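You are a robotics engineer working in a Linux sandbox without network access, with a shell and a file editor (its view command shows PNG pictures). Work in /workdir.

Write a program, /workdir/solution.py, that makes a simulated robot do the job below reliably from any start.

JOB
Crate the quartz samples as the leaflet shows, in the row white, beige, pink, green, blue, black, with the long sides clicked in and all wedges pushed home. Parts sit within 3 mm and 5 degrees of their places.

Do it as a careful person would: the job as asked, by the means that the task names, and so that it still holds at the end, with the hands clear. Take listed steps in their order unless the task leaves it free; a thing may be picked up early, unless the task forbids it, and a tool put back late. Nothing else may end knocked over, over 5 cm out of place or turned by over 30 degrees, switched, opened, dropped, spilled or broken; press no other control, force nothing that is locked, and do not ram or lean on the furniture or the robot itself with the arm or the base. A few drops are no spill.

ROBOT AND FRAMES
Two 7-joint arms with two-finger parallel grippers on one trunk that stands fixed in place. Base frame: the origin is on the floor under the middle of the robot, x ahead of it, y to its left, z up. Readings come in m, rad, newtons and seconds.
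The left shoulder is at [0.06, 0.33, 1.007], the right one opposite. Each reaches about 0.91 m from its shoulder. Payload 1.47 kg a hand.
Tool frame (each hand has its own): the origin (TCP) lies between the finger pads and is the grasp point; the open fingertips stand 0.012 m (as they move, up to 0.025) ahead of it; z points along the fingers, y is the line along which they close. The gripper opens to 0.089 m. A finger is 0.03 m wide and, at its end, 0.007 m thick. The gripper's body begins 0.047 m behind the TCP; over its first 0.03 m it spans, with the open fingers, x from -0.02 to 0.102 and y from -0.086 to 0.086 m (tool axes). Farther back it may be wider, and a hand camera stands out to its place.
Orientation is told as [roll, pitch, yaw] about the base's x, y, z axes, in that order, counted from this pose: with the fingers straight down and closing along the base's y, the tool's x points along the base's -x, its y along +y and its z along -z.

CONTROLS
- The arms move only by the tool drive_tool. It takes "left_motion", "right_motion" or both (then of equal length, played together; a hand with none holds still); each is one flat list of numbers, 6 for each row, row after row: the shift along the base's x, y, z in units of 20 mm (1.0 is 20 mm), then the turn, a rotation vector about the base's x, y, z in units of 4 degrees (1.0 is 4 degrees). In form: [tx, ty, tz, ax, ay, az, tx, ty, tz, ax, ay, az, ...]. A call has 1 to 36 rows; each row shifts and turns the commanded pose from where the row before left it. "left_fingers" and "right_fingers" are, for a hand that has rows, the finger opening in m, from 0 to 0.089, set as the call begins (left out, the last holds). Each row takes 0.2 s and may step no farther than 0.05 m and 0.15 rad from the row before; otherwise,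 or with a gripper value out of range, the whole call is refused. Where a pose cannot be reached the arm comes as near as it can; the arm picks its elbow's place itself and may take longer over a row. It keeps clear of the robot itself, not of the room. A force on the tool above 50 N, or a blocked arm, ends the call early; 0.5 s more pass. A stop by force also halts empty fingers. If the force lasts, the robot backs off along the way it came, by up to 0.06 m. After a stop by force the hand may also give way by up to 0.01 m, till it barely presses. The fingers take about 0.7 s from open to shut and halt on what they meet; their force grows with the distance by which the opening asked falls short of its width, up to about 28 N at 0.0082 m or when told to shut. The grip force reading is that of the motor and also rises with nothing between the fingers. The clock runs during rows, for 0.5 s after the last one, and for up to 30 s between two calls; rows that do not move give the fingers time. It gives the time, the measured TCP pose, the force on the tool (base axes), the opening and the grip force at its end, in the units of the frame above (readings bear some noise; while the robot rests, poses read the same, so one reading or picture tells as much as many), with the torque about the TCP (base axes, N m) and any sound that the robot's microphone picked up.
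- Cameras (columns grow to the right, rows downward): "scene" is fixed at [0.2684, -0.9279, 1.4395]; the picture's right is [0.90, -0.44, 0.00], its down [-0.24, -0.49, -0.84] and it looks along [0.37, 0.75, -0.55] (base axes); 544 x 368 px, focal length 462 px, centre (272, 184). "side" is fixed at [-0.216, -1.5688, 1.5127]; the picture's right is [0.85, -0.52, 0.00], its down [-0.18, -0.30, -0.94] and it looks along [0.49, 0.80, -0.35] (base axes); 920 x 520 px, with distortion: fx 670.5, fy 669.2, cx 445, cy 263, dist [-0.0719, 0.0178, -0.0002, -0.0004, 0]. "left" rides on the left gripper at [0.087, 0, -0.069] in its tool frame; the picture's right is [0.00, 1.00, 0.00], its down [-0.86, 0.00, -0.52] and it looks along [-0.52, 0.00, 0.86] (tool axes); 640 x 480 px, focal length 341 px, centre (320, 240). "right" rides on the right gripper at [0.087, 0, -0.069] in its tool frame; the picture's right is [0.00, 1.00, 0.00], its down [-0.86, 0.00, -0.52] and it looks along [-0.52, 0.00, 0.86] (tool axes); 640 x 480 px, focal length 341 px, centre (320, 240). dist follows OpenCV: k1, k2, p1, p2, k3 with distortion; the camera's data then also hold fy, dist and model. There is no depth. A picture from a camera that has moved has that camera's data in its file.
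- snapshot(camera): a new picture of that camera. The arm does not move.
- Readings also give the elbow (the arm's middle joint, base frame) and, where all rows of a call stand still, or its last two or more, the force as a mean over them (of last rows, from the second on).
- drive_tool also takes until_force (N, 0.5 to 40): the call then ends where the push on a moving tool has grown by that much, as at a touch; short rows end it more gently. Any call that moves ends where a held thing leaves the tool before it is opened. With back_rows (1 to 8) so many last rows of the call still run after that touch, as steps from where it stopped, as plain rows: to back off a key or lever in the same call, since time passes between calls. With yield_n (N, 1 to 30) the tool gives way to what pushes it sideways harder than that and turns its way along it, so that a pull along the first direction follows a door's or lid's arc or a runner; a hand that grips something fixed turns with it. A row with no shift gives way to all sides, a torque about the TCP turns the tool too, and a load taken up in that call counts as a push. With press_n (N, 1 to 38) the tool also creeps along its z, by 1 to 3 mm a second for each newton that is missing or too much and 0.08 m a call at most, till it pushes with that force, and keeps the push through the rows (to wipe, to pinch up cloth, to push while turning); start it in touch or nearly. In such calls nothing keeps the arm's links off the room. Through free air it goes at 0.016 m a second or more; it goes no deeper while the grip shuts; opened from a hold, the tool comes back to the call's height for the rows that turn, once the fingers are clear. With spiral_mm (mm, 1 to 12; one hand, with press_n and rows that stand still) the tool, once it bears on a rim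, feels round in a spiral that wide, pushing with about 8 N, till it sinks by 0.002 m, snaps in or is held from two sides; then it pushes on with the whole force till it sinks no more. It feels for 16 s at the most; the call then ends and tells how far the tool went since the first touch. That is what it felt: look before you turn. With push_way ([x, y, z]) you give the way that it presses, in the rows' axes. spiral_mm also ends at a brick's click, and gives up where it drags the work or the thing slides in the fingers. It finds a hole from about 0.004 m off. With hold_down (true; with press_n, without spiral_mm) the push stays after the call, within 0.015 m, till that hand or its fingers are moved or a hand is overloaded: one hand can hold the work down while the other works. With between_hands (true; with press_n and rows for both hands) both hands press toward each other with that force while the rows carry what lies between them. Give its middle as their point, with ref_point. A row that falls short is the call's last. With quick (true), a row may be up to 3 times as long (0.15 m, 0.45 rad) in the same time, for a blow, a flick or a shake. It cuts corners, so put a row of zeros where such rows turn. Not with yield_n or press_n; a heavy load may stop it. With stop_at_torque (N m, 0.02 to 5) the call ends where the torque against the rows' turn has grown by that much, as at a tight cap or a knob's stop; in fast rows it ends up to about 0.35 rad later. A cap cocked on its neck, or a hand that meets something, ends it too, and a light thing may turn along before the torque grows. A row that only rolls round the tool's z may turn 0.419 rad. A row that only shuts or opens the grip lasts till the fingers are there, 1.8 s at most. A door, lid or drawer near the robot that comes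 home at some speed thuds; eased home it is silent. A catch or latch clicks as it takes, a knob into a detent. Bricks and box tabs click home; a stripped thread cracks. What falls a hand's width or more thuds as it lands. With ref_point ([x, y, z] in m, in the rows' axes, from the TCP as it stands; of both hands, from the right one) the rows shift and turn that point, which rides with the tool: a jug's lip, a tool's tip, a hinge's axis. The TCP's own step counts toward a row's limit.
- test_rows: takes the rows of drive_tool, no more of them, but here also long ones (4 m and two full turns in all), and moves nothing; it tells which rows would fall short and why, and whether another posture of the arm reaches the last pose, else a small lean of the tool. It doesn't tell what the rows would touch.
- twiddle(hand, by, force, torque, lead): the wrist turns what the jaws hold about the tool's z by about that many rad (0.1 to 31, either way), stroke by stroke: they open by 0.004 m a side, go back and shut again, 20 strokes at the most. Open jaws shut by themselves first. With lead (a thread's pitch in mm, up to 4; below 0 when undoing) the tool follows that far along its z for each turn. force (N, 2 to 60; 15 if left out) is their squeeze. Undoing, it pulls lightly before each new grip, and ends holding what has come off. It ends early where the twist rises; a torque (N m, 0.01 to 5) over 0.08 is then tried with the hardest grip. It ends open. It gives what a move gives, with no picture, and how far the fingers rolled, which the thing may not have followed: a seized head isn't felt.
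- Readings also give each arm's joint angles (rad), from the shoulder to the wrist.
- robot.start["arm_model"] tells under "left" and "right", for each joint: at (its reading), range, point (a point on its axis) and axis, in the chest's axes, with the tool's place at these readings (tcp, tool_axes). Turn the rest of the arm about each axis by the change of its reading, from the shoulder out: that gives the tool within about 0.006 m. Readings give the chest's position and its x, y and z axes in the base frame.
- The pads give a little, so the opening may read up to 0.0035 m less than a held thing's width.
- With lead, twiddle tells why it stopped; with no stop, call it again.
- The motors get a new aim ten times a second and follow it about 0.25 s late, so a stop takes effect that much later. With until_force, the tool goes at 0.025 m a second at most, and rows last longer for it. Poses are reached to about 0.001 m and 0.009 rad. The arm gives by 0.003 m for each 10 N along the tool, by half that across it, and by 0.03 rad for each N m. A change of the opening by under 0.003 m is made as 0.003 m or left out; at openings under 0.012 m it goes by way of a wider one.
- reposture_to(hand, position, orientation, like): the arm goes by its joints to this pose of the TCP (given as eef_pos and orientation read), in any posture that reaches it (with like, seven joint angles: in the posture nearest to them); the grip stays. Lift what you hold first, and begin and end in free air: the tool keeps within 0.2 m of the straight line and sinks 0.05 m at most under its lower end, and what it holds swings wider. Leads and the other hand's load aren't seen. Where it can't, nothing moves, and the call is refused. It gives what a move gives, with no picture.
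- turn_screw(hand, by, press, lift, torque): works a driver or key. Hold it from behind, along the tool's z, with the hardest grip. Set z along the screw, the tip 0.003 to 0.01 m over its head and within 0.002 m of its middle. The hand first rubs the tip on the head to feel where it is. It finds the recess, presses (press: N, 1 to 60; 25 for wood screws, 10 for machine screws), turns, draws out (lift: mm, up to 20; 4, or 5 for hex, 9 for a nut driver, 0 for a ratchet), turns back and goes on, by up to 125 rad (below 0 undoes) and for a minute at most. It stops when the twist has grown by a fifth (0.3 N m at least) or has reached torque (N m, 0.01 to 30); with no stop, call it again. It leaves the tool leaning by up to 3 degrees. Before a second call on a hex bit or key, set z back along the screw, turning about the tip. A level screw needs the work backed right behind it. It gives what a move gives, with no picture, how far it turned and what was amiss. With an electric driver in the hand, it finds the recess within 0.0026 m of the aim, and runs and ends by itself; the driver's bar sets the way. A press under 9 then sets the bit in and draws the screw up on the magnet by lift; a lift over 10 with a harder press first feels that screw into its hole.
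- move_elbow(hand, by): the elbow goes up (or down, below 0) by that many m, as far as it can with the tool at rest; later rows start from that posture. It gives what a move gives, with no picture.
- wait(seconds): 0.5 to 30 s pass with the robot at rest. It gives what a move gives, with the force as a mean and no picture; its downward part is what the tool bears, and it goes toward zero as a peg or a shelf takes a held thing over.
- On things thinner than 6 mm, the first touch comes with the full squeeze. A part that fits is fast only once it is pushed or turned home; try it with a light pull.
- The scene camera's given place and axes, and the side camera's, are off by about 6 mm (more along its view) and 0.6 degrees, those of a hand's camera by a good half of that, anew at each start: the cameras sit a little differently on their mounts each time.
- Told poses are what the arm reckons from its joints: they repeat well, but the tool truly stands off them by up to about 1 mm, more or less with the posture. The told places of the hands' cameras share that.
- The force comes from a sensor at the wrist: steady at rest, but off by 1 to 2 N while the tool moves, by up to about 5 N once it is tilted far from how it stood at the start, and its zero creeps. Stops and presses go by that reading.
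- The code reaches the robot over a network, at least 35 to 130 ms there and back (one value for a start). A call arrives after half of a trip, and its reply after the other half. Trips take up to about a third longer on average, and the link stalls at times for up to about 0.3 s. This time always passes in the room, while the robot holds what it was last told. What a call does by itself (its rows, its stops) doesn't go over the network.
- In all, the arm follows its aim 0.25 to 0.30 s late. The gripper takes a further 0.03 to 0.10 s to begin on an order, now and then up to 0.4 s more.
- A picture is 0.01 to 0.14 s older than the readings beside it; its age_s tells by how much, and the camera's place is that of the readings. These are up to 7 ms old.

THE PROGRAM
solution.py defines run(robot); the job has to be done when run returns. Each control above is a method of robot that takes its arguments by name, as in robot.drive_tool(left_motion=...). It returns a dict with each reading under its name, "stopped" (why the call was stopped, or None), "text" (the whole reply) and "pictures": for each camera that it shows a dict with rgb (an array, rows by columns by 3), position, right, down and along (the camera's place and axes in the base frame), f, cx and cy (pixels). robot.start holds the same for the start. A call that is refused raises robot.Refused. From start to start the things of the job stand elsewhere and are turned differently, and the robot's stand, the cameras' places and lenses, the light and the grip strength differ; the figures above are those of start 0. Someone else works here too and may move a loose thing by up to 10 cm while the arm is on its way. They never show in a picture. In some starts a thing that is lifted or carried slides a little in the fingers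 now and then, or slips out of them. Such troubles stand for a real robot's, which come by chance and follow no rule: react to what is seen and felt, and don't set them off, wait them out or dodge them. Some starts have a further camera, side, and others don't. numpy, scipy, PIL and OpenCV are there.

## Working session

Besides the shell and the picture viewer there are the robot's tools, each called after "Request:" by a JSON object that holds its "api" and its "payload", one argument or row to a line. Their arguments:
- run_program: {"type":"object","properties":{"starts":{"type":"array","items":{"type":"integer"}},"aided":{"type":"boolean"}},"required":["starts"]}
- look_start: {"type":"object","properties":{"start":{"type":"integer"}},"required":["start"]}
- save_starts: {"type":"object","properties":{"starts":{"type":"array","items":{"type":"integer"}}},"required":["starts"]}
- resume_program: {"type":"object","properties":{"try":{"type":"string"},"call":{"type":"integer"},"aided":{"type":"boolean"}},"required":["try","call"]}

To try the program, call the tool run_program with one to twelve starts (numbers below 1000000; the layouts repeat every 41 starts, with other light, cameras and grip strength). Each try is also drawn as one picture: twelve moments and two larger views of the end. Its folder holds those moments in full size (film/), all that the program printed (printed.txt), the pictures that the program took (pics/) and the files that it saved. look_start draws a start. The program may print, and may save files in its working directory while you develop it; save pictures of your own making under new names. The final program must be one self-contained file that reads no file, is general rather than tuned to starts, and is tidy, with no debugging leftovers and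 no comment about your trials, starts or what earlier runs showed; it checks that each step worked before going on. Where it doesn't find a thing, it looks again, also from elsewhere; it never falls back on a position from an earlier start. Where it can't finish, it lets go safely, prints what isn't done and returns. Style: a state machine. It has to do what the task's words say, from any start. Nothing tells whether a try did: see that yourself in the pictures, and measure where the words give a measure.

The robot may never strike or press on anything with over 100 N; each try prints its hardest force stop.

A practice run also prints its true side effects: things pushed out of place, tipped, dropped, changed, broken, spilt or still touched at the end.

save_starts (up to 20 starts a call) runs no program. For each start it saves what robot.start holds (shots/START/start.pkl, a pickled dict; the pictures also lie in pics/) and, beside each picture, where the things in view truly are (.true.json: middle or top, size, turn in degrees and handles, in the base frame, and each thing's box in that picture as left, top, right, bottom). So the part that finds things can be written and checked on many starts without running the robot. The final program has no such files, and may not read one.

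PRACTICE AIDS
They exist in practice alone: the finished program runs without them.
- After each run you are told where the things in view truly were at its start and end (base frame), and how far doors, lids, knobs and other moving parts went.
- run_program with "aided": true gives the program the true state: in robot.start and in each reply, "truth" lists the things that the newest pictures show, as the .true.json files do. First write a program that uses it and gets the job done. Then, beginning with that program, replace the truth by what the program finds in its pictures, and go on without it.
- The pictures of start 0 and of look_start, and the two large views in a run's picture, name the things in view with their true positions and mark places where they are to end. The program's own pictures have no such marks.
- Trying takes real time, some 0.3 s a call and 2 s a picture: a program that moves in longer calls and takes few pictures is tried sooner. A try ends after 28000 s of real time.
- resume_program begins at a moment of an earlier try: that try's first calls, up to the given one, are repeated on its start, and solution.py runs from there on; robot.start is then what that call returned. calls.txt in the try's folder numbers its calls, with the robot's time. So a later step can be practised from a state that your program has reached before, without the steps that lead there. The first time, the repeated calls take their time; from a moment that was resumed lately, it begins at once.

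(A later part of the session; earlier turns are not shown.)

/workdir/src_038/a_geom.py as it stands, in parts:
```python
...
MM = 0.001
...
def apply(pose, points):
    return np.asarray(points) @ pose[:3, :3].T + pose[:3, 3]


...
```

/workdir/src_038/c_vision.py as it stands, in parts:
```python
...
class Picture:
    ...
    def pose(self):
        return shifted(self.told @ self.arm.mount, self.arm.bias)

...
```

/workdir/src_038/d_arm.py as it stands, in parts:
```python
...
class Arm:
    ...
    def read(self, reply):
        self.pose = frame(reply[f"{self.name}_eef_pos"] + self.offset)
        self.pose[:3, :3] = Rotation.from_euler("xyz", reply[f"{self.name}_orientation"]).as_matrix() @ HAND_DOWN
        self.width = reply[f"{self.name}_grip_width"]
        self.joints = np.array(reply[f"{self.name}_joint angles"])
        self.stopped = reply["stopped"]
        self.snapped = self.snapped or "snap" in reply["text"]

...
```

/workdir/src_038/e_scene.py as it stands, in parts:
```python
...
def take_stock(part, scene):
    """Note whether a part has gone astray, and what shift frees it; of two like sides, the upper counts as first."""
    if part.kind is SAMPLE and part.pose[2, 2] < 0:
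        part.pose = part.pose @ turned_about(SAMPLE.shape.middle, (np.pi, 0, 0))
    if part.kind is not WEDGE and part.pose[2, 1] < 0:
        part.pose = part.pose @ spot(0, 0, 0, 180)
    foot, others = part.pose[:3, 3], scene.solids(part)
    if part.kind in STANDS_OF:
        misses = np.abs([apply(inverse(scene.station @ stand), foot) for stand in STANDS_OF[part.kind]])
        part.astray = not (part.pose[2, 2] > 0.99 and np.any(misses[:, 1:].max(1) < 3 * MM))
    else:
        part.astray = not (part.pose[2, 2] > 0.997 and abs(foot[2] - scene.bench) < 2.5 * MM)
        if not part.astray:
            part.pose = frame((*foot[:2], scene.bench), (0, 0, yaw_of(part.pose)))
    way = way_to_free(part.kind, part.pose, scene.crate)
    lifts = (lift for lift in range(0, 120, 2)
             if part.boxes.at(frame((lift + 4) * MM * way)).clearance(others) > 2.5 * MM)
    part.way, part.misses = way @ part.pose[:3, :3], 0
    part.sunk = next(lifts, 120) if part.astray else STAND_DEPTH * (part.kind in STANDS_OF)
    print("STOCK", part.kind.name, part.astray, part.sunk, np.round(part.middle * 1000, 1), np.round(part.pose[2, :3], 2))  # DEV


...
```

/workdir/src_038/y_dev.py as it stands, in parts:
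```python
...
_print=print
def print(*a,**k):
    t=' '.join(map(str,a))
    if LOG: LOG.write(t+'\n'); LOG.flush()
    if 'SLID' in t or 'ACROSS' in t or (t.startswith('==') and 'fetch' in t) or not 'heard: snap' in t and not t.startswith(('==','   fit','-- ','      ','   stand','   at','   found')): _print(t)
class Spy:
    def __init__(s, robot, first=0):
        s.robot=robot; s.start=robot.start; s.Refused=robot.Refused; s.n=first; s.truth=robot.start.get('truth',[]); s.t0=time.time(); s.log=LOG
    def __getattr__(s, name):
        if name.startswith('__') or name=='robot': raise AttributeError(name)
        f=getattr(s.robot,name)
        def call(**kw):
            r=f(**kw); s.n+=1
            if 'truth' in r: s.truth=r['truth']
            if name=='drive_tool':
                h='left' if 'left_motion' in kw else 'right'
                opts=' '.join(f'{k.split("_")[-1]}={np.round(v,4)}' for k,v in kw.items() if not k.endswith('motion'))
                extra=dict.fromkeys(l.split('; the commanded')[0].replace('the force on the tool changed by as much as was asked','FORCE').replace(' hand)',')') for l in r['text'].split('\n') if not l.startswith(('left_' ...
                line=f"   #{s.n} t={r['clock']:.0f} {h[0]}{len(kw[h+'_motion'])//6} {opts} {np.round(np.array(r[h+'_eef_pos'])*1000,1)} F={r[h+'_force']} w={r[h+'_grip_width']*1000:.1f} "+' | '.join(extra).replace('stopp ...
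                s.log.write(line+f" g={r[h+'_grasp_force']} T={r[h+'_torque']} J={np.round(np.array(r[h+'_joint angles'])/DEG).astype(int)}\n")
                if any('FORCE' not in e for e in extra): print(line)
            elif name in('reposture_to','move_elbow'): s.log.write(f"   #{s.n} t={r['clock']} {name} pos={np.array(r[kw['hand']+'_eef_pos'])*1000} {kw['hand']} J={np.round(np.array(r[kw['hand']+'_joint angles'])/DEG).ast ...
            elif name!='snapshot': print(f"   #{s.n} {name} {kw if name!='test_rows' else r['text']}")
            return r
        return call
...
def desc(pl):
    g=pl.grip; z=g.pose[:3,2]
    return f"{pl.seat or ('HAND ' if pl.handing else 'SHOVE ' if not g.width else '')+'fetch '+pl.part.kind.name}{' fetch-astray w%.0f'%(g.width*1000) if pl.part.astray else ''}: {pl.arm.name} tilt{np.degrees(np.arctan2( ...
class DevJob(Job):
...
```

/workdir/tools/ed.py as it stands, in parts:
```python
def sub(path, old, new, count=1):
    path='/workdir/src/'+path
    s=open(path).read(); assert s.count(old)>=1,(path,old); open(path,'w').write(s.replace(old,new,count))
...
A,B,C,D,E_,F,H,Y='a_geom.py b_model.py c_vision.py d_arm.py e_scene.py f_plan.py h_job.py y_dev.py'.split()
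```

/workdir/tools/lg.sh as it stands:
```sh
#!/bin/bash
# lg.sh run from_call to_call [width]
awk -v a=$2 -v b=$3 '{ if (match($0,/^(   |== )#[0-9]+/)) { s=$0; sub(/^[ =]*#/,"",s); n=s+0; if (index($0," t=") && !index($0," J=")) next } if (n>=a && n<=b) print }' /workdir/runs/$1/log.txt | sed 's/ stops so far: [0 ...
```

Request:
{"api": "run_program", "payload": {
  "starts": [205,220,231,237,248,268]
}}

```text
start 205: the program ran to its end; ended at 1144 s after 468 calls; force stops 0; side effects: none; picture: runs/038_start205/film.png
truly, at the start (base frame, m): notched comb middle [0.5, -0.03, 0.766], turned -90.0 degrees; short crate end middle [0.562, 0.28, 0.798], turned 0.0 degrees; padded batten middle [0.695, 0.234, 0.747], turned -2.0 degrees; notched comb middle [0.544, -0.03, 0.766], turned -90.0 degrees; short crate end middle [0.738, 0.28, 0.798], turned 0.0 degrees; padded batten middle [0.657, 0.16, 0.747], turned -7.0 degrees; white quartz sample middle [0.675, -0.245, 0.786], turned -90.0 degrees; beige quartz sample middle [0.525, -0.245, 0.786], turned -90.0 degrees; pink quartz sample middle [0.775, -0.245, 0.786], turned -90.0 degrees; green quartz sample middle [0.575, -0.245, 0.786], turned -90.0 degrees; blue quartz sample middle [0.725, -0.245, 0.786], turned -90.0 degrees; black quartz sample middle [0.625, -0.245, 0.786], turned -90.0 degrees; slotted crate lid middle [0.716, -0.453, 0.753], turned 109.0 degrees; red crate wedge middle [0.863, 0.032, 0.75], turned 137.0 degrees; red crate wedge middle [0.507, 0.124, 0.75], turned 173.0 degrees; red crate wedge middle [0.702, 0.486, 0.75], turned 31.0 degrees
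truly, at the end (base frame, m): notched comb middle [0.649, -0.029, 0.785], turned -90.0 degrees; short crate end middle [0.676, 0.075, 0.828], turned 0.0 degrees; padded batten middle [0.702, -0.03, 0.872], turned -90.0 degrees; notched comb middle [0.701, -0.029, 0.785], turned -90.0 degrees; short crate end middle [0.675, -0.134, 0.828], turned 0.0 degrees; padded batten middle [0.649, -0.029, 0.872], turned 90.0 degrees; white quartz sample middle [0.675, 0.054, 0.824], turned 180.0 degrees; beige quartz sample middle [0.676, 0.021, 0.824], turned 180.0 degrees; pink quartz sample middle [0.676, -0.013, 0.824], turned 180.0 degrees; green quartz sample middle [0.676, -0.046, 0.824], turned 180.0 degrees; blue quartz sample middle [0.677, -0.079, 0.824], turned 179.0 degrees; black quartz sample middle [0.676, -0.112, 0.824], turned 0.0 degrees; slotted crate lid middle [0.675, -0.029, 0.894], turned -90.0 degrees; red crate wedge middle [0.73, 0.026, 0.899], turned 90.0 degrees; red crate wedge middle [0.729, -0.084, 0.899], turned 90.0 degrees; red crate wedge middle [0.621, 0.026, 0.899], turned -90.0 degrees
== #37 fetch wedge: right tilt-51 lean8 tw0 x42 z31 open25 cost11.3
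Trouble in grip: the fingers didn't shut on the wedge

   ^ 46
== #64 fetch wedge: right tilt0 lean0 tw0 x-0 z35 open46 cost4.8
Trouble in approach: the wedge isn't seen where it was

   ^ 66
STOCK wedge False 0 [466.   -8.4 750.3] [0. 0. 1.]
== #82 fetch wedge: left tilt0 lean10 tw0 x-0 z37 open46 cost4.1
STOCK wedge False 0 [505.4 204.4 750.3] [0. 0. 1.]
== #93 fetch wedge: left tilt0 lean60 tw0 x0 z34 open46 cost8.5
STOCK wedge False 0 [580.4 439.1 750.3] [-0.  0.  1.]
   fit hand 2 0.44 476 slid 0.54 476 [-0.3  0.2 -1.4  0.   0.4 -0. ] ACROSS
peck 127 far comb 8.0
   fit hand 2 0.54 468 slid 0.55 468 [ 0.   0.1  0.  -0.   0.1  0.1] ACROSS
peck 150 near comb 8.9
   fit hand 2 0.59 76 slid 0.71 76 [-0.5  0.5 -0.7  0.   0.   0.1] ACROSS
   fit hand 2 0.66 71 slid 0.77 77 [ 0.6  0.4  0.5 -0.   0.1 -0. ] ACROSS
   fit hand 2 0.61 87 slid 0.64 87 [-0.3  0.2  0.5 -0.   0.3  0. ] ACROSS
   fit hand 2 0.62 86 slid 0.67 90 [-0.9  0.3  0.1  0.   1.   0. ] ACROSS
   fit hand 2 0.54 444 slid 0.6 443 [ 0.7  0.2  0.7  0.  -0.4 -0.1] ACROSS
   fit hand 2 0.57 278 slid 0.55 282 [-0.9  0.   1.1 -0.  -0.  -0. ] ACROSS
   fit hand 2 0.52 228 slid 0.55 215 [-0.3  0.2  0.2 -0.  -0.1  0.1] ACROSS
peck 321 left end 48.8
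second look 339 far batten
second look 363 near batten
   fit hand 2 0.45 125 slid 0.48 125 [-0.2  0.   0.2 -0.  -0.5  0. ] ACROSS
   fit hand 2 0.56 118 slid 0.57 117 [-0.2 -0.   0.   0.  -0.3 -0. ] ACROSS
   fit hand 2 0.38 142 slid 0.49 144 [-0.8  0.  -0.3 -0.   1.9 -0. ] ACROSS
   SLID 453 near left wedge
The samples are crated.
real 1073.3567600250244

start 220: the program ran to its end; ended at 895 s after 385 calls; force stops 0; side effects: none; picture: runs/038_start220/film.png
truly, at the start (base frame, m): notched comb middle [0.35, 0.07, 0.766], turned -90.0 degrees; short crate end middle [0.412, 0.38, 0.798], turned 0.0 degrees; padded batten middle [0.557, 0.335, 0.747], turned 4.0 degrees; notched comb middle [0.394, 0.07, 0.766], turned -90.0 degrees; short crate end middle [0.588, 0.38, 0.798], turned 0.0 degrees; padded batten middle [0.665, 0.231, 0.747], turned -2.0 degrees; white quartz sample middle [0.525, -0.145, 0.786], turned -90.0 degrees; beige quartz sample middle [0.375, -0.145, 0.786], turned -90.0 degrees; pink quartz sample middle [0.625, -0.145, 0.786], turned -90.0 degrees; green quartz sample middle [0.425, -0.145, 0.786], turned -90.0 degrees; blue quartz sample middle [0.575, -0.145, 0.786], turned -90.0 degrees; black quartz sample middle [0.475, -0.145, 0.786], turned -90.0 degrees; slotted crate lid middle [0.503, -0.36, 0.753], turned -92.0 degrees; red crate wedge middle [0.486, 0.53, 0.75], turned -2.0 degrees; red crate wedge middle [0.684, 0.069, 0.75], turned 113.0 degrees; red crate wedge middle [0.407, 0.234, 0.75], turned -174.0 degrees
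truly, at the end (base frame, m): notched comb middle [0.499, 0.07, 0.785], turned -90.0 degrees; short crate end middle [0.525, 0.174, 0.828], turned 0.0 degrees; padded batten middle [0.499, 0.069, 0.872], turned -90.0 degrees; notched comb middle [0.551, 0.07, 0.785], turned -90.0 degrees; short crate end middle [0.525, -0.034, 0.828], turned 0.0 degrees; padded batten middle [0.551, 0.069, 0.872], turned 90.0 degrees; white quartz sample middle [0.526, 0.152, 0.824], turned 0.0 degrees; beige quartz sample middle [0.525, 0.119, 0.824], turned 0.0 degrees; pink quartz sample middle [0.525, 0.086, 0.824], turned 0.0 degrees; green quartz sample middle [0.527, 0.053, 0.824], turned 0.0 degrees; blue quartz sample middle [0.525, 0.021, 0.824], turned 0.0 degrees; black quartz sample middle [0.524, -0.013, 0.824], turned 0.0 degrees; slotted crate lid middle [0.525, 0.07, 0.894], turned 90.0 degrees; red crate wedge middle [0.471, 0.015, 0.899], turned -90.0 degrees; red crate wedge middle [0.579, 0.016, 0.899], turned 90.0 degrees; red crate wedge middle [0.579, 0.125, 0.899], turned 90.0 degrees
   fit hand 2 0.55 388 slid 0.57 388 [-0.2  0.  -0.9 -0.   0.1  0.1] ACROSS
peck 53 far comb 9.2
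   fit hand 2 0.36 473 slid 0.63 482 [ 0.  -0.2  2.1  0.   0.1  0.1] ACROSS
   SLID 70 near comb
   fit hand 2 0.63 472 slid 0.63 472 [-0.   0.   0.3 -0.   0.  -0. ] ACROSS
peck 75 near comb 9.0
   fit hand 2 0.36 119 slid 0.5 122 [-2.4  0.  -1.2  0.  -0.6  0. ] ACROSS
   SLID 133 green sample
   fit hand 2 0.67 228 slid 0.7 229 [ 0.2 -0.1 -0.3  0.   0.3 -0. ] ACROSS
peck 213 right end 49.8
second look 251 far batten
second look 277 near batten
   fit hand 2 0.4 123 slid 0.54 121 [ 1.3 -0.2  0.2  0.  -0.1  0. ] ACROSS
   SLID 309 far right wedge
   fit hand 2 0.27 114 slid 0.49 109 [ 1.5  0.1 -2.2 -0.   3.2 -0. ] ACROSS
   SLID 328 far left wedge
   fit hand 2 0.41 79 slid 0.58 71 [-1.6 -0.   1.1 -0.  -0.4  0. ] ACROSS
   SLID 336 far left wedge
   fit hand 2 0.39 119 slid 0.49 116 [ 0.7 -0.4  0.8  0.  -0.5  0.1] ACROSS
   SLID 369 near left wedge
The samples are crated.
real 811.4212293624878

start 231: the program ran to its end; ended at 1103 s after 434 calls; force stops 0; side effects: none; picture: runs/038_start231/film.png
truly, at the start (base frame, m): notched comb middle [0.5, 0.02, 0.766], turned -90.0 degrees; short crate end middle [0.562, 0.33, 0.798], turned 0.0 degrees; padded batten middle [0.807, 0.272, 0.747], turned -6.0 degrees; notched comb middle [0.544, 0.02, 0.766], turned -90.0 degrees; short crate end middle [0.738, 0.33, 0.798], turned 0.0 degrees; padded batten middle [0.71, 0.23, 0.747], turned 0.0 degrees; white quartz sample middle [0.675, -0.195, 0.786], turned -90.0 degrees; beige quartz sample middle [0.525, -0.195, 0.786], turned -90.0 degrees; pink quartz sample middle [0.775, -0.195, 0.786], turned -90.0 degrees; green quartz sample middle [0.575, -0.195, 0.786], turned -90.0 degrees; blue quartz sample middle [0.725, -0.195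, 0.786], turned -90.0 degrees; black quartz sample middle [0.625, -0.195, 0.786], turned -90.0 degrees; slotted crate lid middle [0.647, -0.418, 0.753], turned -64.0 degrees; red crate wedge middle [0.533, 0.164, 0.75], turned 120.0 degrees; red crate wedge middle [0.508, 0.261, 0.75], turned -177.0 degrees; red crate wedge middle [0.468, 0.202, 0.75], turned 176.0 degrees
truly, at the end (base frame, m): notched comb middle [0.649, 0.02, 0.785], turned -90.0 degrees; short crate end middle [0.675, 0.124, 0.828], turned 0.0 degrees; padded batten middle [0.702, 0.019, 0.872], turned -90.0 degrees; notched comb middle [0.701, 0.02, 0.785], turned 90.0 degrees; short crate end middle [0.675, -0.085, 0.828], turned 0.0 degrees; padded batten middle [0.649, 0.019, 0.872], turned -90.0 degrees; white quartz sample middle [0.675, 0.103, 0.824], turned -180.0 degrees; beige quartz sample middle [0.674, 0.069, 0.824], turned 0.0 degrees; pink quartz sample middle [0.675, 0.037, 0.824], turned -180.0 degrees; green quartz sample middle [0.676, 0.003, 0.824], turned -180.0 degrees; blue quartz sample middle [0.676, -0.029, 0.824], turned -180.0 degrees; black quartz sample middle [0.676, -0.062, 0.824], turned 180.0 degrees; slotted crate lid middle [0.675, 0.021, 0.894], turned 90.0 degrees; red crate wedge middle [0.729, -0.034, 0.899], turned 91.0 degrees; red crate wedge middle [0.621, 0.075, 0.899], turned -90.0 degrees; red crate wedge middle [0.621, -0.034, 0.899], turned -90.0 degrees
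   fit hand 2 0.52 70 slid 0.57 69 [ 0.9  0.4  0.3 -0.  -0.5  0. ] ACROSS
   fit hand 2 0.58 79 slid 0.69 78 [ 0.4  0.4 -0.4 -0.  -0.7 -0. ] ACROSS
   fit hand 2 0.55 102 slid 0.63 102 [ 0.1  0.5 -0.1 -0.  -0.   0.1] ACROSS
   fit hand 2 0.57 101 slid 0.62 99 [ 0.7  0.3  0.5  0.  -0.7  0. ] ACROSS
   fit hand 2 0.62 82 slid 0.63 82 [ 0.2  0.3 -0.  -0.  -0.1  0. ] ACROSS
   fit hand 2 0.59 415 slid 0.61 416 [-0.6 -0.1 -0.2  0.  -0.4  0. ] ACROSS
   fit hand 2 0.48 472 slid 0.55 468 [ 1.1 -0.1 -1.3  0.   0.2  0.2] ACROSS
peck 205 near long side 9.4
   fit hand 2 0.6 283 slid 0.61 284 [ 0.3 -0.3 -0.  -0.   0.   0. ] ACROSS
   fit hand 2 0.6 203 slid 0.63 205 [ 0.2 -0.6 -0.7  0.   0.1 -0. ] ACROSS
peck 230 right end 49.3
   fit hand 2 0.31 226 slid 0.57 229 [ 1.5 -0.  -1.5 -0.  -0.3 -0.1] ACROSS
   SLID 249 left end
peck 249 left end 48.7
Trouble in grip: the fingers didn't shut on the batten

   ^ 276
STOCK batten False 0 [723.5 291.1 747. ] [0. 0. 1.]
Trouble in grip: the fingers met something on their way to the wedge

   ^ 333
   fit hand 2 0.48 117 slid 0.57 115 [-0.9  0.3  0.6 -0.  -0.1 -0.1] ACROSS
   fit hand 2 0.42 128 slid 0.53 126 [ 1.1 -0.3 -1.1  0.   1.4  0. ] ACROSS
   SLID 387 far left wedge
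The samples are crated.
real 1036.4126026630402

start 237: the program ran to its end; ended at 1098 s after 440 calls; force stops 0; side effects: none; picture: runs/038_start237/film.png
truly, at the start (base frame, m): notched comb middle [0.5, 0.02, 0.766], turned -90.0 degrees; short crate end middle [0.562, 0.33, 0.798], turned 0.0 degrees; padded batten middle [0.689, 0.208, 0.747], turned -9.0 degrees; notched comb middle [0.544, 0.02, 0.766], turned -90.0 degrees; short crate end middle [0.738, 0.33, 0.798], turned 0.0 degrees; padded batten middle [0.825, 0.041, 0.747], turned -83.0 degrees; white quartz sample middle [0.675, -0.195, 0.786], turned -90.0 degrees; beige quartz sample middle [0.525, -0.195, 0.786], turned -90.0 degrees; pink quartz sample middle [0.775, -0.195, 0.786], turned -90.0 degrees; green quartz sample middle [0.575, -0.195, 0.786], turned -90.0 degrees; blue quartz sample middle [0.725, -0.195, 0.786], turned -90.0 degrees; black quartz sample middle [0.625, -0.195, 0.786], turned -90.0 degrees; slotted crate lid middle [0.649, -0.408, 0.753], turned -13.0 degrees; red crate wedge middle [0.637, 0.515, 0.75], turned -114.0 degrees; red crate wedge middle [0.465, 0.119, 0.75], turned 178.0 degrees; red crate wedge middle [0.52, 0.184, 0.75], turned -101.0 degrees
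truly, at the end (base frame, m): notched comb middle [0.649, 0.02, 0.785], turned 90.0 degrees; short crate end middle [0.675, 0.125, 0.828], turned 0.0 degrees; padded batten middle [0.649, 0.019, 0.872], turned 90.0 degrees; notched comb middle [0.701, 0.02, 0.785], turned -90.0 degrees; short crate end middle [0.675, -0.084, 0.828], turned 0.0 degrees; padded batten middle [0.701, 0.02, 0.872], turned -90.0 degrees; white quartz sample middle [0.675, 0.103, 0.824], turned 180.0 degrees; beige quartz sample middle [0.677, 0.069, 0.824], turned 0.0 degrees; pink quartz sample middle [0.675, 0.037, 0.824], turned -180.0 degrees; green quartz sample middle [0.676, 0.004, 0.824], turned 180.0 degrees; blue quartz sample middle [0.676, -0.029, 0.824], turned 180.0 degrees; black quartz sample middle [0.676, -0.062, 0.824], turned 180.0 degrees; slotted crate lid middle [0.675, 0.021, 0.894], turned 90.0 degrees; red crate wedge middle [0.621, -0.034, 0.899], turned -90.0 degrees; red crate wedge middle [0.729, -0.034, 0.899], turned 90.0 degrees; red crate wedge middle [0.621, 0.076, 0.899], turned -90.0 degrees
== #37 fetch batten: left tilt-41 lean-9 tw15 x7 z33 open39 cost6.2
Trouble in approach: the batten isn't seen where it was

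   ^ 41
STOCK batten True 0 [785.4 -11.4 747.2] [-0.    0.08  1.  ]
== #59 SHOVE fetch batten fetch-astray w0: left tilt-24 lean-38 tw0 x48 z34 open10 cost24.3
STOCK batten False 0 [780.1 -14.6 747.2] [0. 0. 1.]
   fit hand 2 0.48 85 slid 0.64 85 [-0.3  0.2 -0.8 -0.   0.6  0. ] ACROSS
   fit hand 2 0.66 82 slid 0.69 83 [-0.   0.2  0.4 -0.   0.4  0. ] ACROSS
   fit hand 2 0.48 87 slid 0.62 87 [-0.   0.5 -0.  -0.  -0.3  0.1] ACROSS
   fit hand 2 0.64 430 slid 0.64 429 [-0.1  0.1  0.3  0.1 -0.2 -0. ] ACROSS
   fit hand 2 0.62 258 slid 0.62 258 [ 0.6 -0.1  0.3 -0.  -0.  -0. ] ACROSS
second look 298 near batten
== #303 fetch batten: right tilt40 lean0 tw-30 x-107 z29 open41 cost8.3
STOCK batten False 0 [624.7 241.4 747.2] [0. 0. 1.]
second look 341 far batten
   fit hand 2 0.48 128 slid 0.52 128 [ 0.5  0.  -0.2  0.   0.4 -0. ] ACROSS
   fit hand 2 0.45 125 slid 0.45 125 [ 0.   0.2 -0.6 -0.   0.3 -0. ] ACROSS
The samples are crated.
real 983.7490856647491

start 248: the program ran to its end; ended at 934 s after 402 calls; force stops 0; side effects: none; picture: runs/038_start248/film.png
truly, at the start (base frame, m): notched comb middle [0.4, -0.03, 0.766], turned -90.0 degrees; short crate end middle [0.462, 0.28, 0.798], turned 0.0 degrees; padded batten middle [0.634, 0.219, 0.747], turned 5.0 degrees; notched comb middle [0.444, -0.03, 0.766], turned -90.0 degrees; short crate end middle [0.638, 0.28, 0.798], turned 0.0 degrees; padded batten middle [0.694, 0.163, 0.747], turned 0.0 degrees; white quartz sample middle [0.575, -0.245, 0.786], turned -90.0 degrees; beige quartz sample middle [0.425, -0.245, 0.786], turned -90.0 degrees; pink quartz sample middle [0.675, -0.245, 0.786], turned -90.0 degrees; green quartz sample middle [0.475, -0.245, 0.786], turned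 -90.0 degrees; blue quartz sample middle [0.625, -0.245, 0.786], turned -90.0 degrees; black quartz sample middle [0.525, -0.245, 0.786], turned -90.0 degrees; slotted crate lid middle [0.559, -0.466, 0.753], turned 65.0 degrees; red crate wedge middle [0.606, 0.475, 0.75], turned 143.0 degrees; red crate wedge middle [0.705, 0.017, 0.75], turned -67.0 degrees; red crate wedge middle [0.443, 0.176, 0.75], turned -148.0 degrees
truly, at the end (base frame, m): notched comb middle [0.549, -0.03, 0.785], turned -90.0 degrees; short crate end middle [0.575, 0.075, 0.828], turned 0.0 degrees; padded batten middle [0.601, -0.029, 0.872], turned 90.0 degrees; notched comb middle [0.601, -0.03, 0.785], turned -90.0 degrees; short crate end middle [0.576, -0.134, 0.828], turned 0.0 degrees; padded batten middle [0.55, -0.03, 0.872], turned -90.0 degrees; white quartz sample middle [0.575, 0.053, 0.824], turned 0.0 degrees; beige quartz sample middle [0.576, 0.02, 0.824], turned 0.0 degrees; pink quartz sample middle [0.574, -0.013, 0.824], turned 0.0 degrees; green quartz sample middle [0.575, -0.046, 0.824], turned 0.0 degrees; blue quartz sample middle [0.576, -0.079, 0.824], turned 0.0 degrees; black quartz sample middle [0.576, -0.113, 0.824], turned 0.0 degrees; slotted crate lid middle [0.575, -0.029, 0.894], turned -90.0 degrees; red crate wedge middle [0.629, 0.026, 0.899], turned 91.0 degrees; red crate wedge middle [0.521, -0.084, 0.899], turned -90.0 degrees; red crate wedge middle [0.63, -0.085, 0.899], turned 91.0 degrees
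== #42 fetch wedge: right tilt20 lean0 tw0 x-5 z35 open42 cost1.5
STOCK wedge False 0 [412.8 128.6 749.8] [0. 0. 1.]
   fit hand 2 0.5 405 slid 0.52 400 [ 0.9  0.2 -0.4 -0.  -0.2 -0.1] ACROSS
peck 83 near comb 9.0
   fit hand 2 0.45 99 slid 0.56 98 [ 0.5 -0.2 -1.2  0.  -0.4 -0.1] ACROSS
   fit hand 2 0.32 93 slid 0.62 92 [ 1.6 -0.2 -0.7  0.   0.5 -0.1] ACROSS
   SLID 131 pink sample
   fit hand 2 0.38 92 slid 0.57 108 [-0.6 -0.5 -1.4 -0.   0.4 -0.1] ACROSS
   SLID 147 green sample
   fit hand 2 0.55 369 slid 0.56 378 [ 0.  -0.2 -1.2 -0.   0.  -0.2] ACROSS
peck 207 near long side 10.9
   fit hand 2 0.54 207 slid 0.6 202 [ 0.2 -0.  -0.6  0.  -0.5 -0.1] ACROSS
peck 229 right end 48.6
   fit hand 2 0.5 231 slid 0.53 232 [ 0.2 -0.4 -0.7  0.   0.3 -0.1] ACROSS
peck 248 left end 49.1
second look 272 far batten
second look 297 near batten
   fit hand 2 0.42 122 slid 0.5 120 [-0.3  0.2 -0.6 -0.  -0.4 -0. ] ACROSS
   fit hand 2 0.52 135 slid 0.55 135 [ 0.9 -0.5 -0.3  0.  -0.3 -0.1] ACROSS
The samples are crated.
real 873.4909775257111

start 268: the program ran to its end; ended at 1140 s after 461 calls; force stops 0; side effects: none; picture: runs/038_start268/film.png
truly, at the start (base frame, m): notched comb middle [0.35, 0.02, 0.766], turned -90.0 degrees; short crate end middle [0.412, 0.33, 0.798], turned 0.0 degrees; padded batten middle [0.618, 0.184, 0.747], turned 0.0 degrees; notched comb middle [0.394, 0.02, 0.766], turned -90.0 degrees; short crate end middle [0.588, 0.33, 0.798], turned 0.0 degrees; padded batten middle [0.547, 0.251, 0.747], turned -4.0 degrees; white quartz sample middle [0.525, -0.195, 0.786], turned -90.0 degrees; beige quartz sample middle [0.375, -0.195, 0.786], turned -90.0 degrees; pink quartz sample middle [0.625, -0.195, 0.786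], turned -90.0 degrees; green quartz sample middle [0.425, -0.195, 0.786], turned -90.0 degrees; blue quartz sample middle [0.575, -0.195, 0.786], turned -90.0 degrees; black quartz sample middle [0.475, -0.195, 0.786], turned -90.0 degrees; slotted crate lid middle [0.501, -0.435, 0.753], turned -31.0 degrees; red crate wedge middle [0.359, 0.187, 0.75], turned 136.0 degrees; red crate wedge middle [0.429, 0.515, 0.75], turned 137.0 degrees; red crate wedge middle [0.386, -0.122, 0.75], turned 86.0 degrees
truly, at the end (base frame, m): notched comb middle [0.5, 0.021, 0.785], turned -91.0 degrees; short crate end middle [0.527, 0.125, 0.828], turned 0.0 degrees; padded batten middle [0.5, 0.02, 0.872], turned -91.0 degrees; notched comb middle [0.552, 0.02, 0.785], turned -91.0 degrees; short crate end middle [0.525, -0.084, 0.828], turned 0.0 degrees; white quartz sample middle [0.527, 0.103, 0.824], turned -1.0 degrees; beige quartz sample middle [0.526, 0.07, 0.824], turned -1.0 degrees; pink quartz sample middle [0.526, 0.036, 0.824], turned -1.0 degrees; green quartz sample middle [0.525, 0.004, 0.824], turned -1.0 degrees; blue quartz sample middle [0.525, -0.029, 0.824], turned -1.0 degrees; black quartz sample middle [0.525, -0.062, 0.824], turned -1.0 degrees; slotted crate lid middle [0.526, 0.02, 0.894], turned 90.0 degrees; red crate wedge middle [0.471, -0.035, 0.899], turned -90.0 degrees; red crate wedge middle [0.58, 0.075, 0.899], turned 90.0 degrees; red crate wedge middle [0.472, 0.076, 0.899], turned -91.0 degrees; red crate wedge middle [0.579, -0.035, 0.899], turned 90.0 degrees
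   fit hand 2 0.39 111 slid 0.56 109 [-0.6  0.3  2.8 -0.   0.6  0.1] ACROSS
   SLID 120 green sample
   fit hand 2 0.52 100 slid 0.66 103 [-0.5  0.6 -0.3 -0.  -0.1  0. ] ACROSS
   fit hand 2 0.52 112 slid 0.57 112 [-0.6  0.3 -0.2 -0.   0.5  0. ] ACROSS
   fit hand 2 0.62 368 slid 0.64 365 [-0.4 -0.4  0.6 -0.  -0.1 -0. ] ACROSS
peck 178 far long side 9.7
peck 180 far long side 10.1
peck 182 far long side 11.5
peck 184 far long side 9.8
peck 186 far long side 11.3
peck 188 far long side 11.4
peck 190 far long side 11.4
   fit hand 2 0.59 374 slid 0.68 374 [0.1 0.5 1.  0.1 0.  0.2] ACROSS
   fit hand 2 0.35 231 slid 0.62 229 [ 0.1  0.2 -1.5 -0.  -0.1  0.1] ACROSS
   SLID 233 right end
peck 233 right end 24.2
   fit hand 2 0.69 215 slid 0.69 215 [-0.1 -0.  -0.1  0.   0.1 -0. ] ACROSS
peck 253 left end 19.5
second look 277 far batten
second look 300 near batten
Trouble in grip: the fingers didn't shut on the wedge

   ^ 326
STOCK wedge False 0 [ 460.7 -145.2  750.2] [0. 0. 1.]
   fit hand 2 0.37 118 slid 0.55 117 [ 1.   0.1  0.2 -0.   0.6 -0. ] ACROSS
== #383 fetch wedge: right tilt-0 lean-20 tw0 x-0 z38 open46 cost1.8
STOCK wedge False 0 [369.8 139.3 750.2] [0. 0. 1.]
   fit hand 2 0.29 149 slid 0.69 148 [-0.3  0.7  1.8 -0.  -2.4  0.1] ACROSS
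   SLID 410 near left wedge
== #417 fetch wedge fetch-astray w22: right tilt-0 lean-40 tw0 x0 z41 open46 cost6.1
   fit hand 2 0.43 160 slid 0.47 160 [-0.2  0.2  0.4 -0.  -2.6  0. ] ACROSS
STOCK wedge False 0 [536.3 227.5 750.2] [0. 0. 1.]
The samples are crated.
real 1081.2034740447998
```

View /workdir/runs/038_start268/film.png

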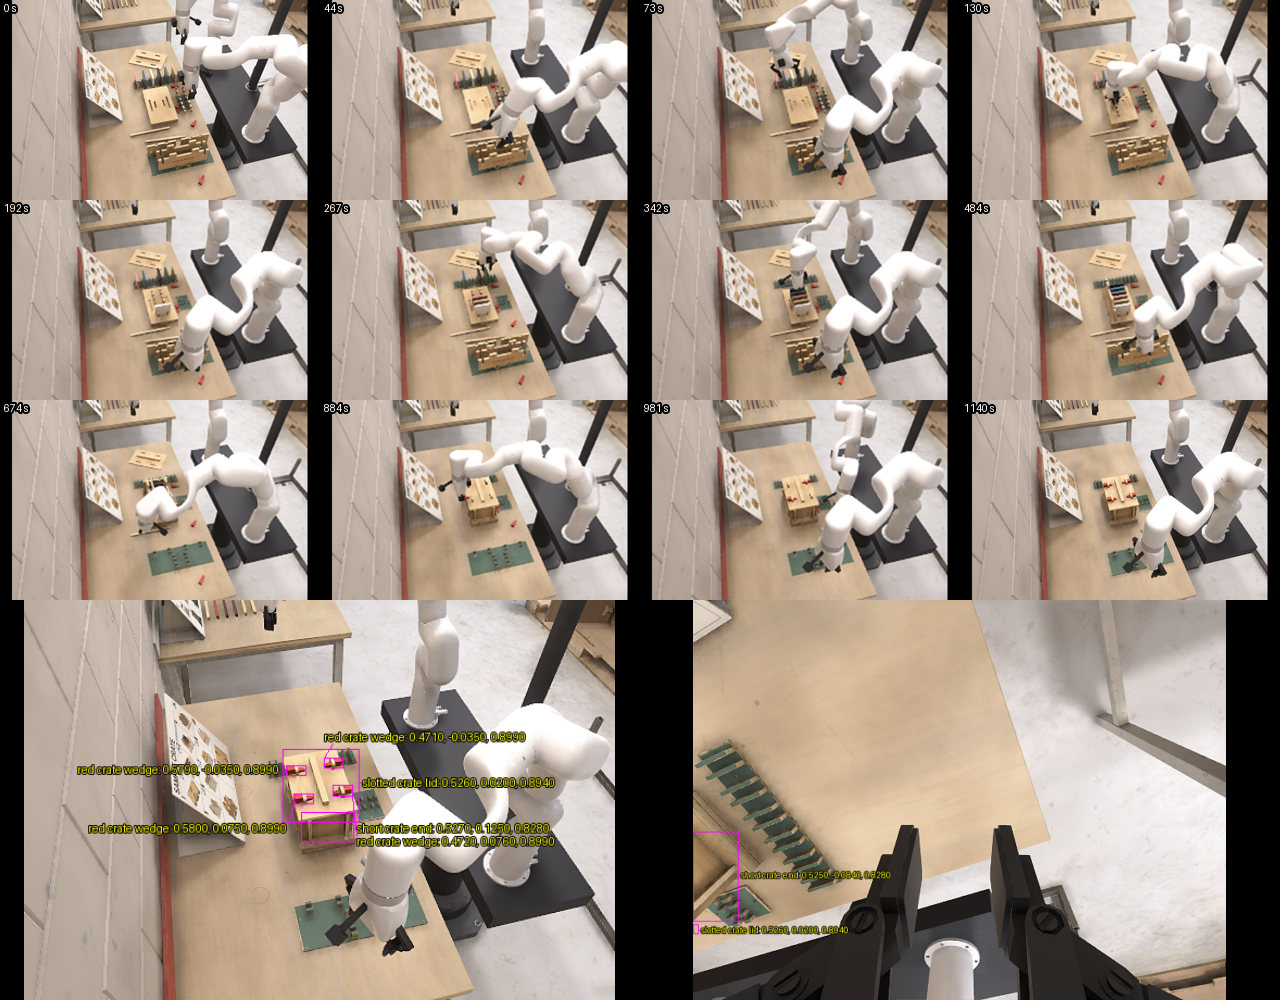

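```bash
cd /workdir; tools/lg.sh 038_start268 168 200 150 | cut -c1-150
```

```text
   #168 t=410 l5  [578.3  11.1 922.7] F=[0.2, -1.2, -1.4] w=8.8  T=[0.18, 0.03, 0.0] J=[ 44  27 -18  91  17  60 -70]
   fit crate [-0.   0.3 -0.2  0.  -0.  -0.3] share 0.62 n 136 doubt [0.2 0.1 0.4 0.  0.  0.2] crate-station [-0.   0.5 -0.5 -0.3]
   fit hand 1 0.57 62 slid 0.57 60 [-0.2  0.5  0.3  0.  -0.   0.1] 
   fit part [-0.1 -0.4 -0.1  0.   0.  -0.1] share 0.57 n 62 doubt [0.1 0.1 0.2 0.1 0.1 0.1]
-- lower 169
   #170 t=413 l10 force=6 [579.1  11.1 901.4] F=[0.6, -0.7, -1.2] w=8.8 row 10 : FORCE T=[0.15, 0.04, 0.0] J=[ 43  28 -17  92  18  58 -71]
   at [ 0.6  0.3 10.1  0.  -0.1  0.3]
   fit crate [ 0.1  0.1 -0.2  0.  -0.  -0. ] share 0.62 n 112 doubt [0.3 0.1 0.4 0.  0.  0.2] crate-station [ 0.1  0.6 -0.7 -0.4]
   fit hand 1 0.51 62 slid 0.61 65 [-0.7 -0.4  0.5 -0.   0.1  0. ] 
   #172 t=422 r36  [420.3 -46.  998.4] F=[-1.4, 0.3, 0.2] w=17.6  T=[0.0, -0.09, -0.06] J=[ -2 -32  41 153 -50   9 -76]
   #173 t=423 r5  [419.9  -7.5 958.6] F=[-0.7, 0.3, 0.1] w=17.6  T=[0.01, -0.05, -0.05] J=[-23 -33  64 148 -63   3 -65]
   #174 t=425 r2 fingers=0.089 [419.9  -7.6 958.5] F=[-0.7, 0.3, 0.0] w=88.8  T=[0.01, -0.05, -0.06] J=[-23 -33  64 148 -63   3 -65]
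   #176 t=426.4 move_elbow pos=[420.2  -7.8 958.8] right J=[  9 -15  37 145 -86  22 -52] None
   #177 t=434 r36  [ 514.9 -451.6 1070. ] F=[-1.2, 0.1, 0.0] w=88.8  T=[0.0, -0.19, 0.0] J=[  5 -12 -19 116   0  63 -34]
   #178 t=437 r10  [ 549.5 -558.9 1071.3] F=[-1.7, 0.3, -0.3] w=88.8  T=[-0.04, -0.25, 0.01] J=[ -3  11 -26  88   6  80  -7]
   fit crate across [ 0.2 -0.5  0.2 -0.  -0.   0. ] share 0.70 n 231 doubt [0.3 0.1 0.2 0.  0.  0.1] crate-station [ 0.3  0.1 -0.5 -0.4]
   fit hand 2 0.62 368 slid 0.64 365 [-0.4 -0.4  0.6 -0.  -0.1 -0. ] ACROSS
      kept 178 far long side
   fit part [-0.4  0.3 -0.5 -0.   0.1 -0. ] share 0.62 n 368 doubt [0.1 0.1 0.1 0.1 0.1 0.1]
   at [ 0.1  0.5  9.7  0.  -0.1  0.3]
peck 178 far long side 9.7
   #179 t=439 l3  [578.7  11.5 908.3] F=[0.4, -1.1, -1.8] w=8.8  T=[0.15, 0.05, -0.01] J=[ 43  28 -17  92  18  59 -71]
   #180 t=441 l7 force=6 [580.   11.4 901.2] F=[0.3, -0.6, -1.2] w=8.8 row 6 : FORCE T=[0.22, 0.19, 0.02] J=[ 42  29 -17  91  18  59 -72]
   at [ 0.  -0.2 10.1 -0.7  0.  -0. ]
   at [ 0.  -0.2 10.1 -0.7  0.  -0. ]
peck 180 far long side 10.1
   #181 t=442 l3  [579.8  11.9 909.4] F=[0.7, -0.9, -1.6] w=8.8  T=[0.14, 0.1, -0.02] J=[ 43  28 -17  91  17  60 -71]
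   #182 t=444 l7 force=6 [577.8  10.7 902.7] F=[1.0, -1.2, -0.3] w=8.8 row 6 : FORCE T=[0.22, 0.05, -0.02] J=[ 42  28 -16  92  18  58 -71]
   at [ 1.  -1.1 11.5 -0.1 -0.1 -0.1]
   at [ 1.  -1.1 11.5 -0.1 -0.1 -0.1]
peck 182 far long side 11.5
   #183 t=445 l3  [577.3  10.8 910.7] F=[0.6, -1.0, -1.2] w=8.8  T=[0.16, 0.08, -0.01] J=[ 42  27 -16  92  17  59 -71]
   #184 t=447 l7 force=6 [579.7  10.5 900.9] F=[0.3, -0.9, -0.6] w=9.2 row 6 : FORCE T=[0.19, 0.06, 0.1] J=[ 42  28 -16  92  17  58 -71]
   at [-0.2  1.   9.8  0.   0.5 -0.2]
   at [-0.2  1.   9.8  0.   0.5 -0.2]
peck 184 far long side 9.8
   #185 t=448 l3  [579.7  10.3 909.6] F=[0.4, -1.4, -1.4] w=9.2  T=[0.21, 0.05, -0.01] J=[ 42  28 -16  91  17  59 -71]
   #186 t=450 l7 force=6 [578.7  13.3 902.5] F=[0.4, -1.4, -0.5] w=8.8 row 6 : FORCE T=[0.17, 0.05, 0.0] J=[ 42  28 -15  92  17  58 -71]
   at [-1.6 -0.1 11.3 -0.1 -0.1 -0.2]
   at [-1.6 -0.1 11.3 -0.1 -0.1 -0.2]
peck 186 far long side 11.3
   #187 t=451 l3  [578.   12.9 910.5] F=[0.4, -1.0, -1.5] w=8.8  T=[0.15, 0.05, 0.0] J=[ 42  27 -16  92  17  59 -71]
   #188 t=453 l7 force=6 [581.   10.6 902.6] F=[0.1, -1.3, 0.2] w=8.8 row 6 : FORCE T=[0.28, 0.07, 0.01] J=[ 41  28 -15  92  17  58 -71]
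   at [ 1.1  3.1 11.4  0.4 -0.1  0.3]
   at [ 1.1  3.1 11.4  0.4 -0.1  0.3]
peck 188 far long side 11.4
   #189 t=454 l3  [580.2  11.7 910.5] F=[0.5, -1.2, -1.4] w=8.8  T=[0.16, 0.08, 0.0] J=[ 41  27 -15  92  17  59 -70]
   #190 t=456 l7 force=6 [578.1  11.2 902.6] F=[0.3, -0.9, 0.0] w=8.8 row 6 : FORCE T=[0.12, 0.08, -0.01] J=[ 41  28 -15  92  17  58 -71]
   at [ 0.5 -0.7 11.4 -0.1 -0.1 -0.2]
   at [ 0.5 -0.7 11.4 -0.1 -0.1 -0.2]
peck 190 far long side 11.4
   #191 t=457 l3  [577.7  11.2 910.5] F=[0.4, -0.9, -1.5] w=8.8  T=[0.13, 0.05, -0.01] J=[ 41  27 -15  92  16  59 -71]
   #192 t=459 l7 force=6 [579.6  10.8 893.5] F=[-0.1, -0.6, 0.4] w=8.8 row 7 : FORCE T=[0.12, 0.05, 0.01] J=[ 41  29 -14  92  17  57 -70]
   at [0.  0.8 2.4 0.  0.3 0.3]
   at [0.  0.8 2.4 0.  0.3 0.3]
-- click_in 192
   #193 t=461 l6 n=16 n=2 way=[ 0  0 -1] [579.1  11.5 892.5] F=[-2.5, 1.3, 13.1] w=9.2  T=[0.11, 0.21, 0.06] J=[ 41  28 -14  93  17  56 -70]
   at [-0.1  1.2  1.3  0.4  0.   0.4]
   #194 t=463 l6 n=24 n=2 way=[ 0  0 -1] [578.4  12.  891.3] F=[-1.4, 0.1, 20.4] w=8.8 heard: snap T=[0.17, 0.16, 0.02] J=[ 41  28 -14  94  17  56 -71
   at [-0.   0.5  0.1  0.4 -0.2  0.5]
   #195 t=464 l4 n=2 n=2 way=[ 0  0 -1] [578.4  12.1 891.3] F=[4.4, -2.9, 1.8] w=9.2  T=[-0.03, 0.01, 0.18] J=[ 41  28 -14  94  17  56 -70]
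-- release 195
   #196 t=467 l3 fingers=0.015 [578.4  12.1 891.4] F=[0.3, -1.3, 0.2] w=15.6  T=[0.21, 0.03, 0.01] J=[ 41  28 -14  94  17  56 -70]
   #197 t=469 l7  [576.1  21.9 947.5] F=[0.3, -1.2, 0.2] w=15.6  T=[0.19, 0.04, 0.0] J=[ 40  24 -14  90  14  64 -69]
-- check 197
   fit crate [-0.2  0.1  0.2 -0.  -0.   0.3] share 0.68 n 362 doubt [0.  0.1 0.2 0.  0.  0. ] crate-station [-0.1  0.7 -0.5 -0.1]
   fit part [-0.6  0.1 -0.3  0.   0.1 -0. ] share 0.72 n 188 doubt [0.1 0.1 0.3 0.1 0.1 0. ]
-- choose 198
== #198 near long side: left tilt-8 lean0 tw0 x-8 z126 open33 cost0.6
   #199 t=474 l20  [500.6 419.4 931.5] F=[0.6, -1.1, 0.3] w=15.6  T=[0.17, 0.07, -0.02] J=[ 23   5 -34 117   1  67 -13]
   #200 t=475 l2 fingers=0.033 [500.6 419.3 931.5] F=[0.5, -1.1, 0.4] w=32.4  T=[0.17, 0.06, -0.02] J=[ 23   5 -34 117   1  67 -13]
   fit part [-1.1 -0.3  0.2 -0.1  0.   0. ] share 0.75 n 127 doubt [0.2 0.2 0.3 0.2 0.  0.1]
-- grip 201
```

```bash
cd /workdir; cat > /tmp/e3.py <<'E'
exec(open('/workdir/tools/ed.py').read()); G='g_rescue.py'
sub(E_,'''        part.astray = not (part.pose[2, 2] > 0.997 and abs(foot[2] - scene.bench) < 2.5 * MM)
''','''        underside = apply(part.pose, part.kind.shape.corners[::2])
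        part.astray = np.abs(underside[:, 2] - scene.bench).max() > 3.5 * MM
''')
s=open('/workdir/src/y_dev.py').read()
a=s.index("    if 'SLID' in t or"); b=s.index("class Spy")
s=s[:a]+"    if t.startswith(('Trouble','Not done','The samples','Traceback','DROP','STOP','   ^')) or (t.startswith('==') and 'astray' in t) or (t.startswith('STOCK') and 'True' in t): _print(t[:130] if not t.startswith('Traceback') else t)\n"+s[b:]
s=s.replace("np.degrees(np.arcsin(z[1]))","np.degrees(np.arcsin(np.clip(z[1],-1,1)))")
open('/workdir/src/y_dev.py','w').write(s)
E
python3 /tmp/e3.py; tools/build.sh z_run; rm -rf src_039; cp -r src src_039
```

```text
2665 solution.py
```

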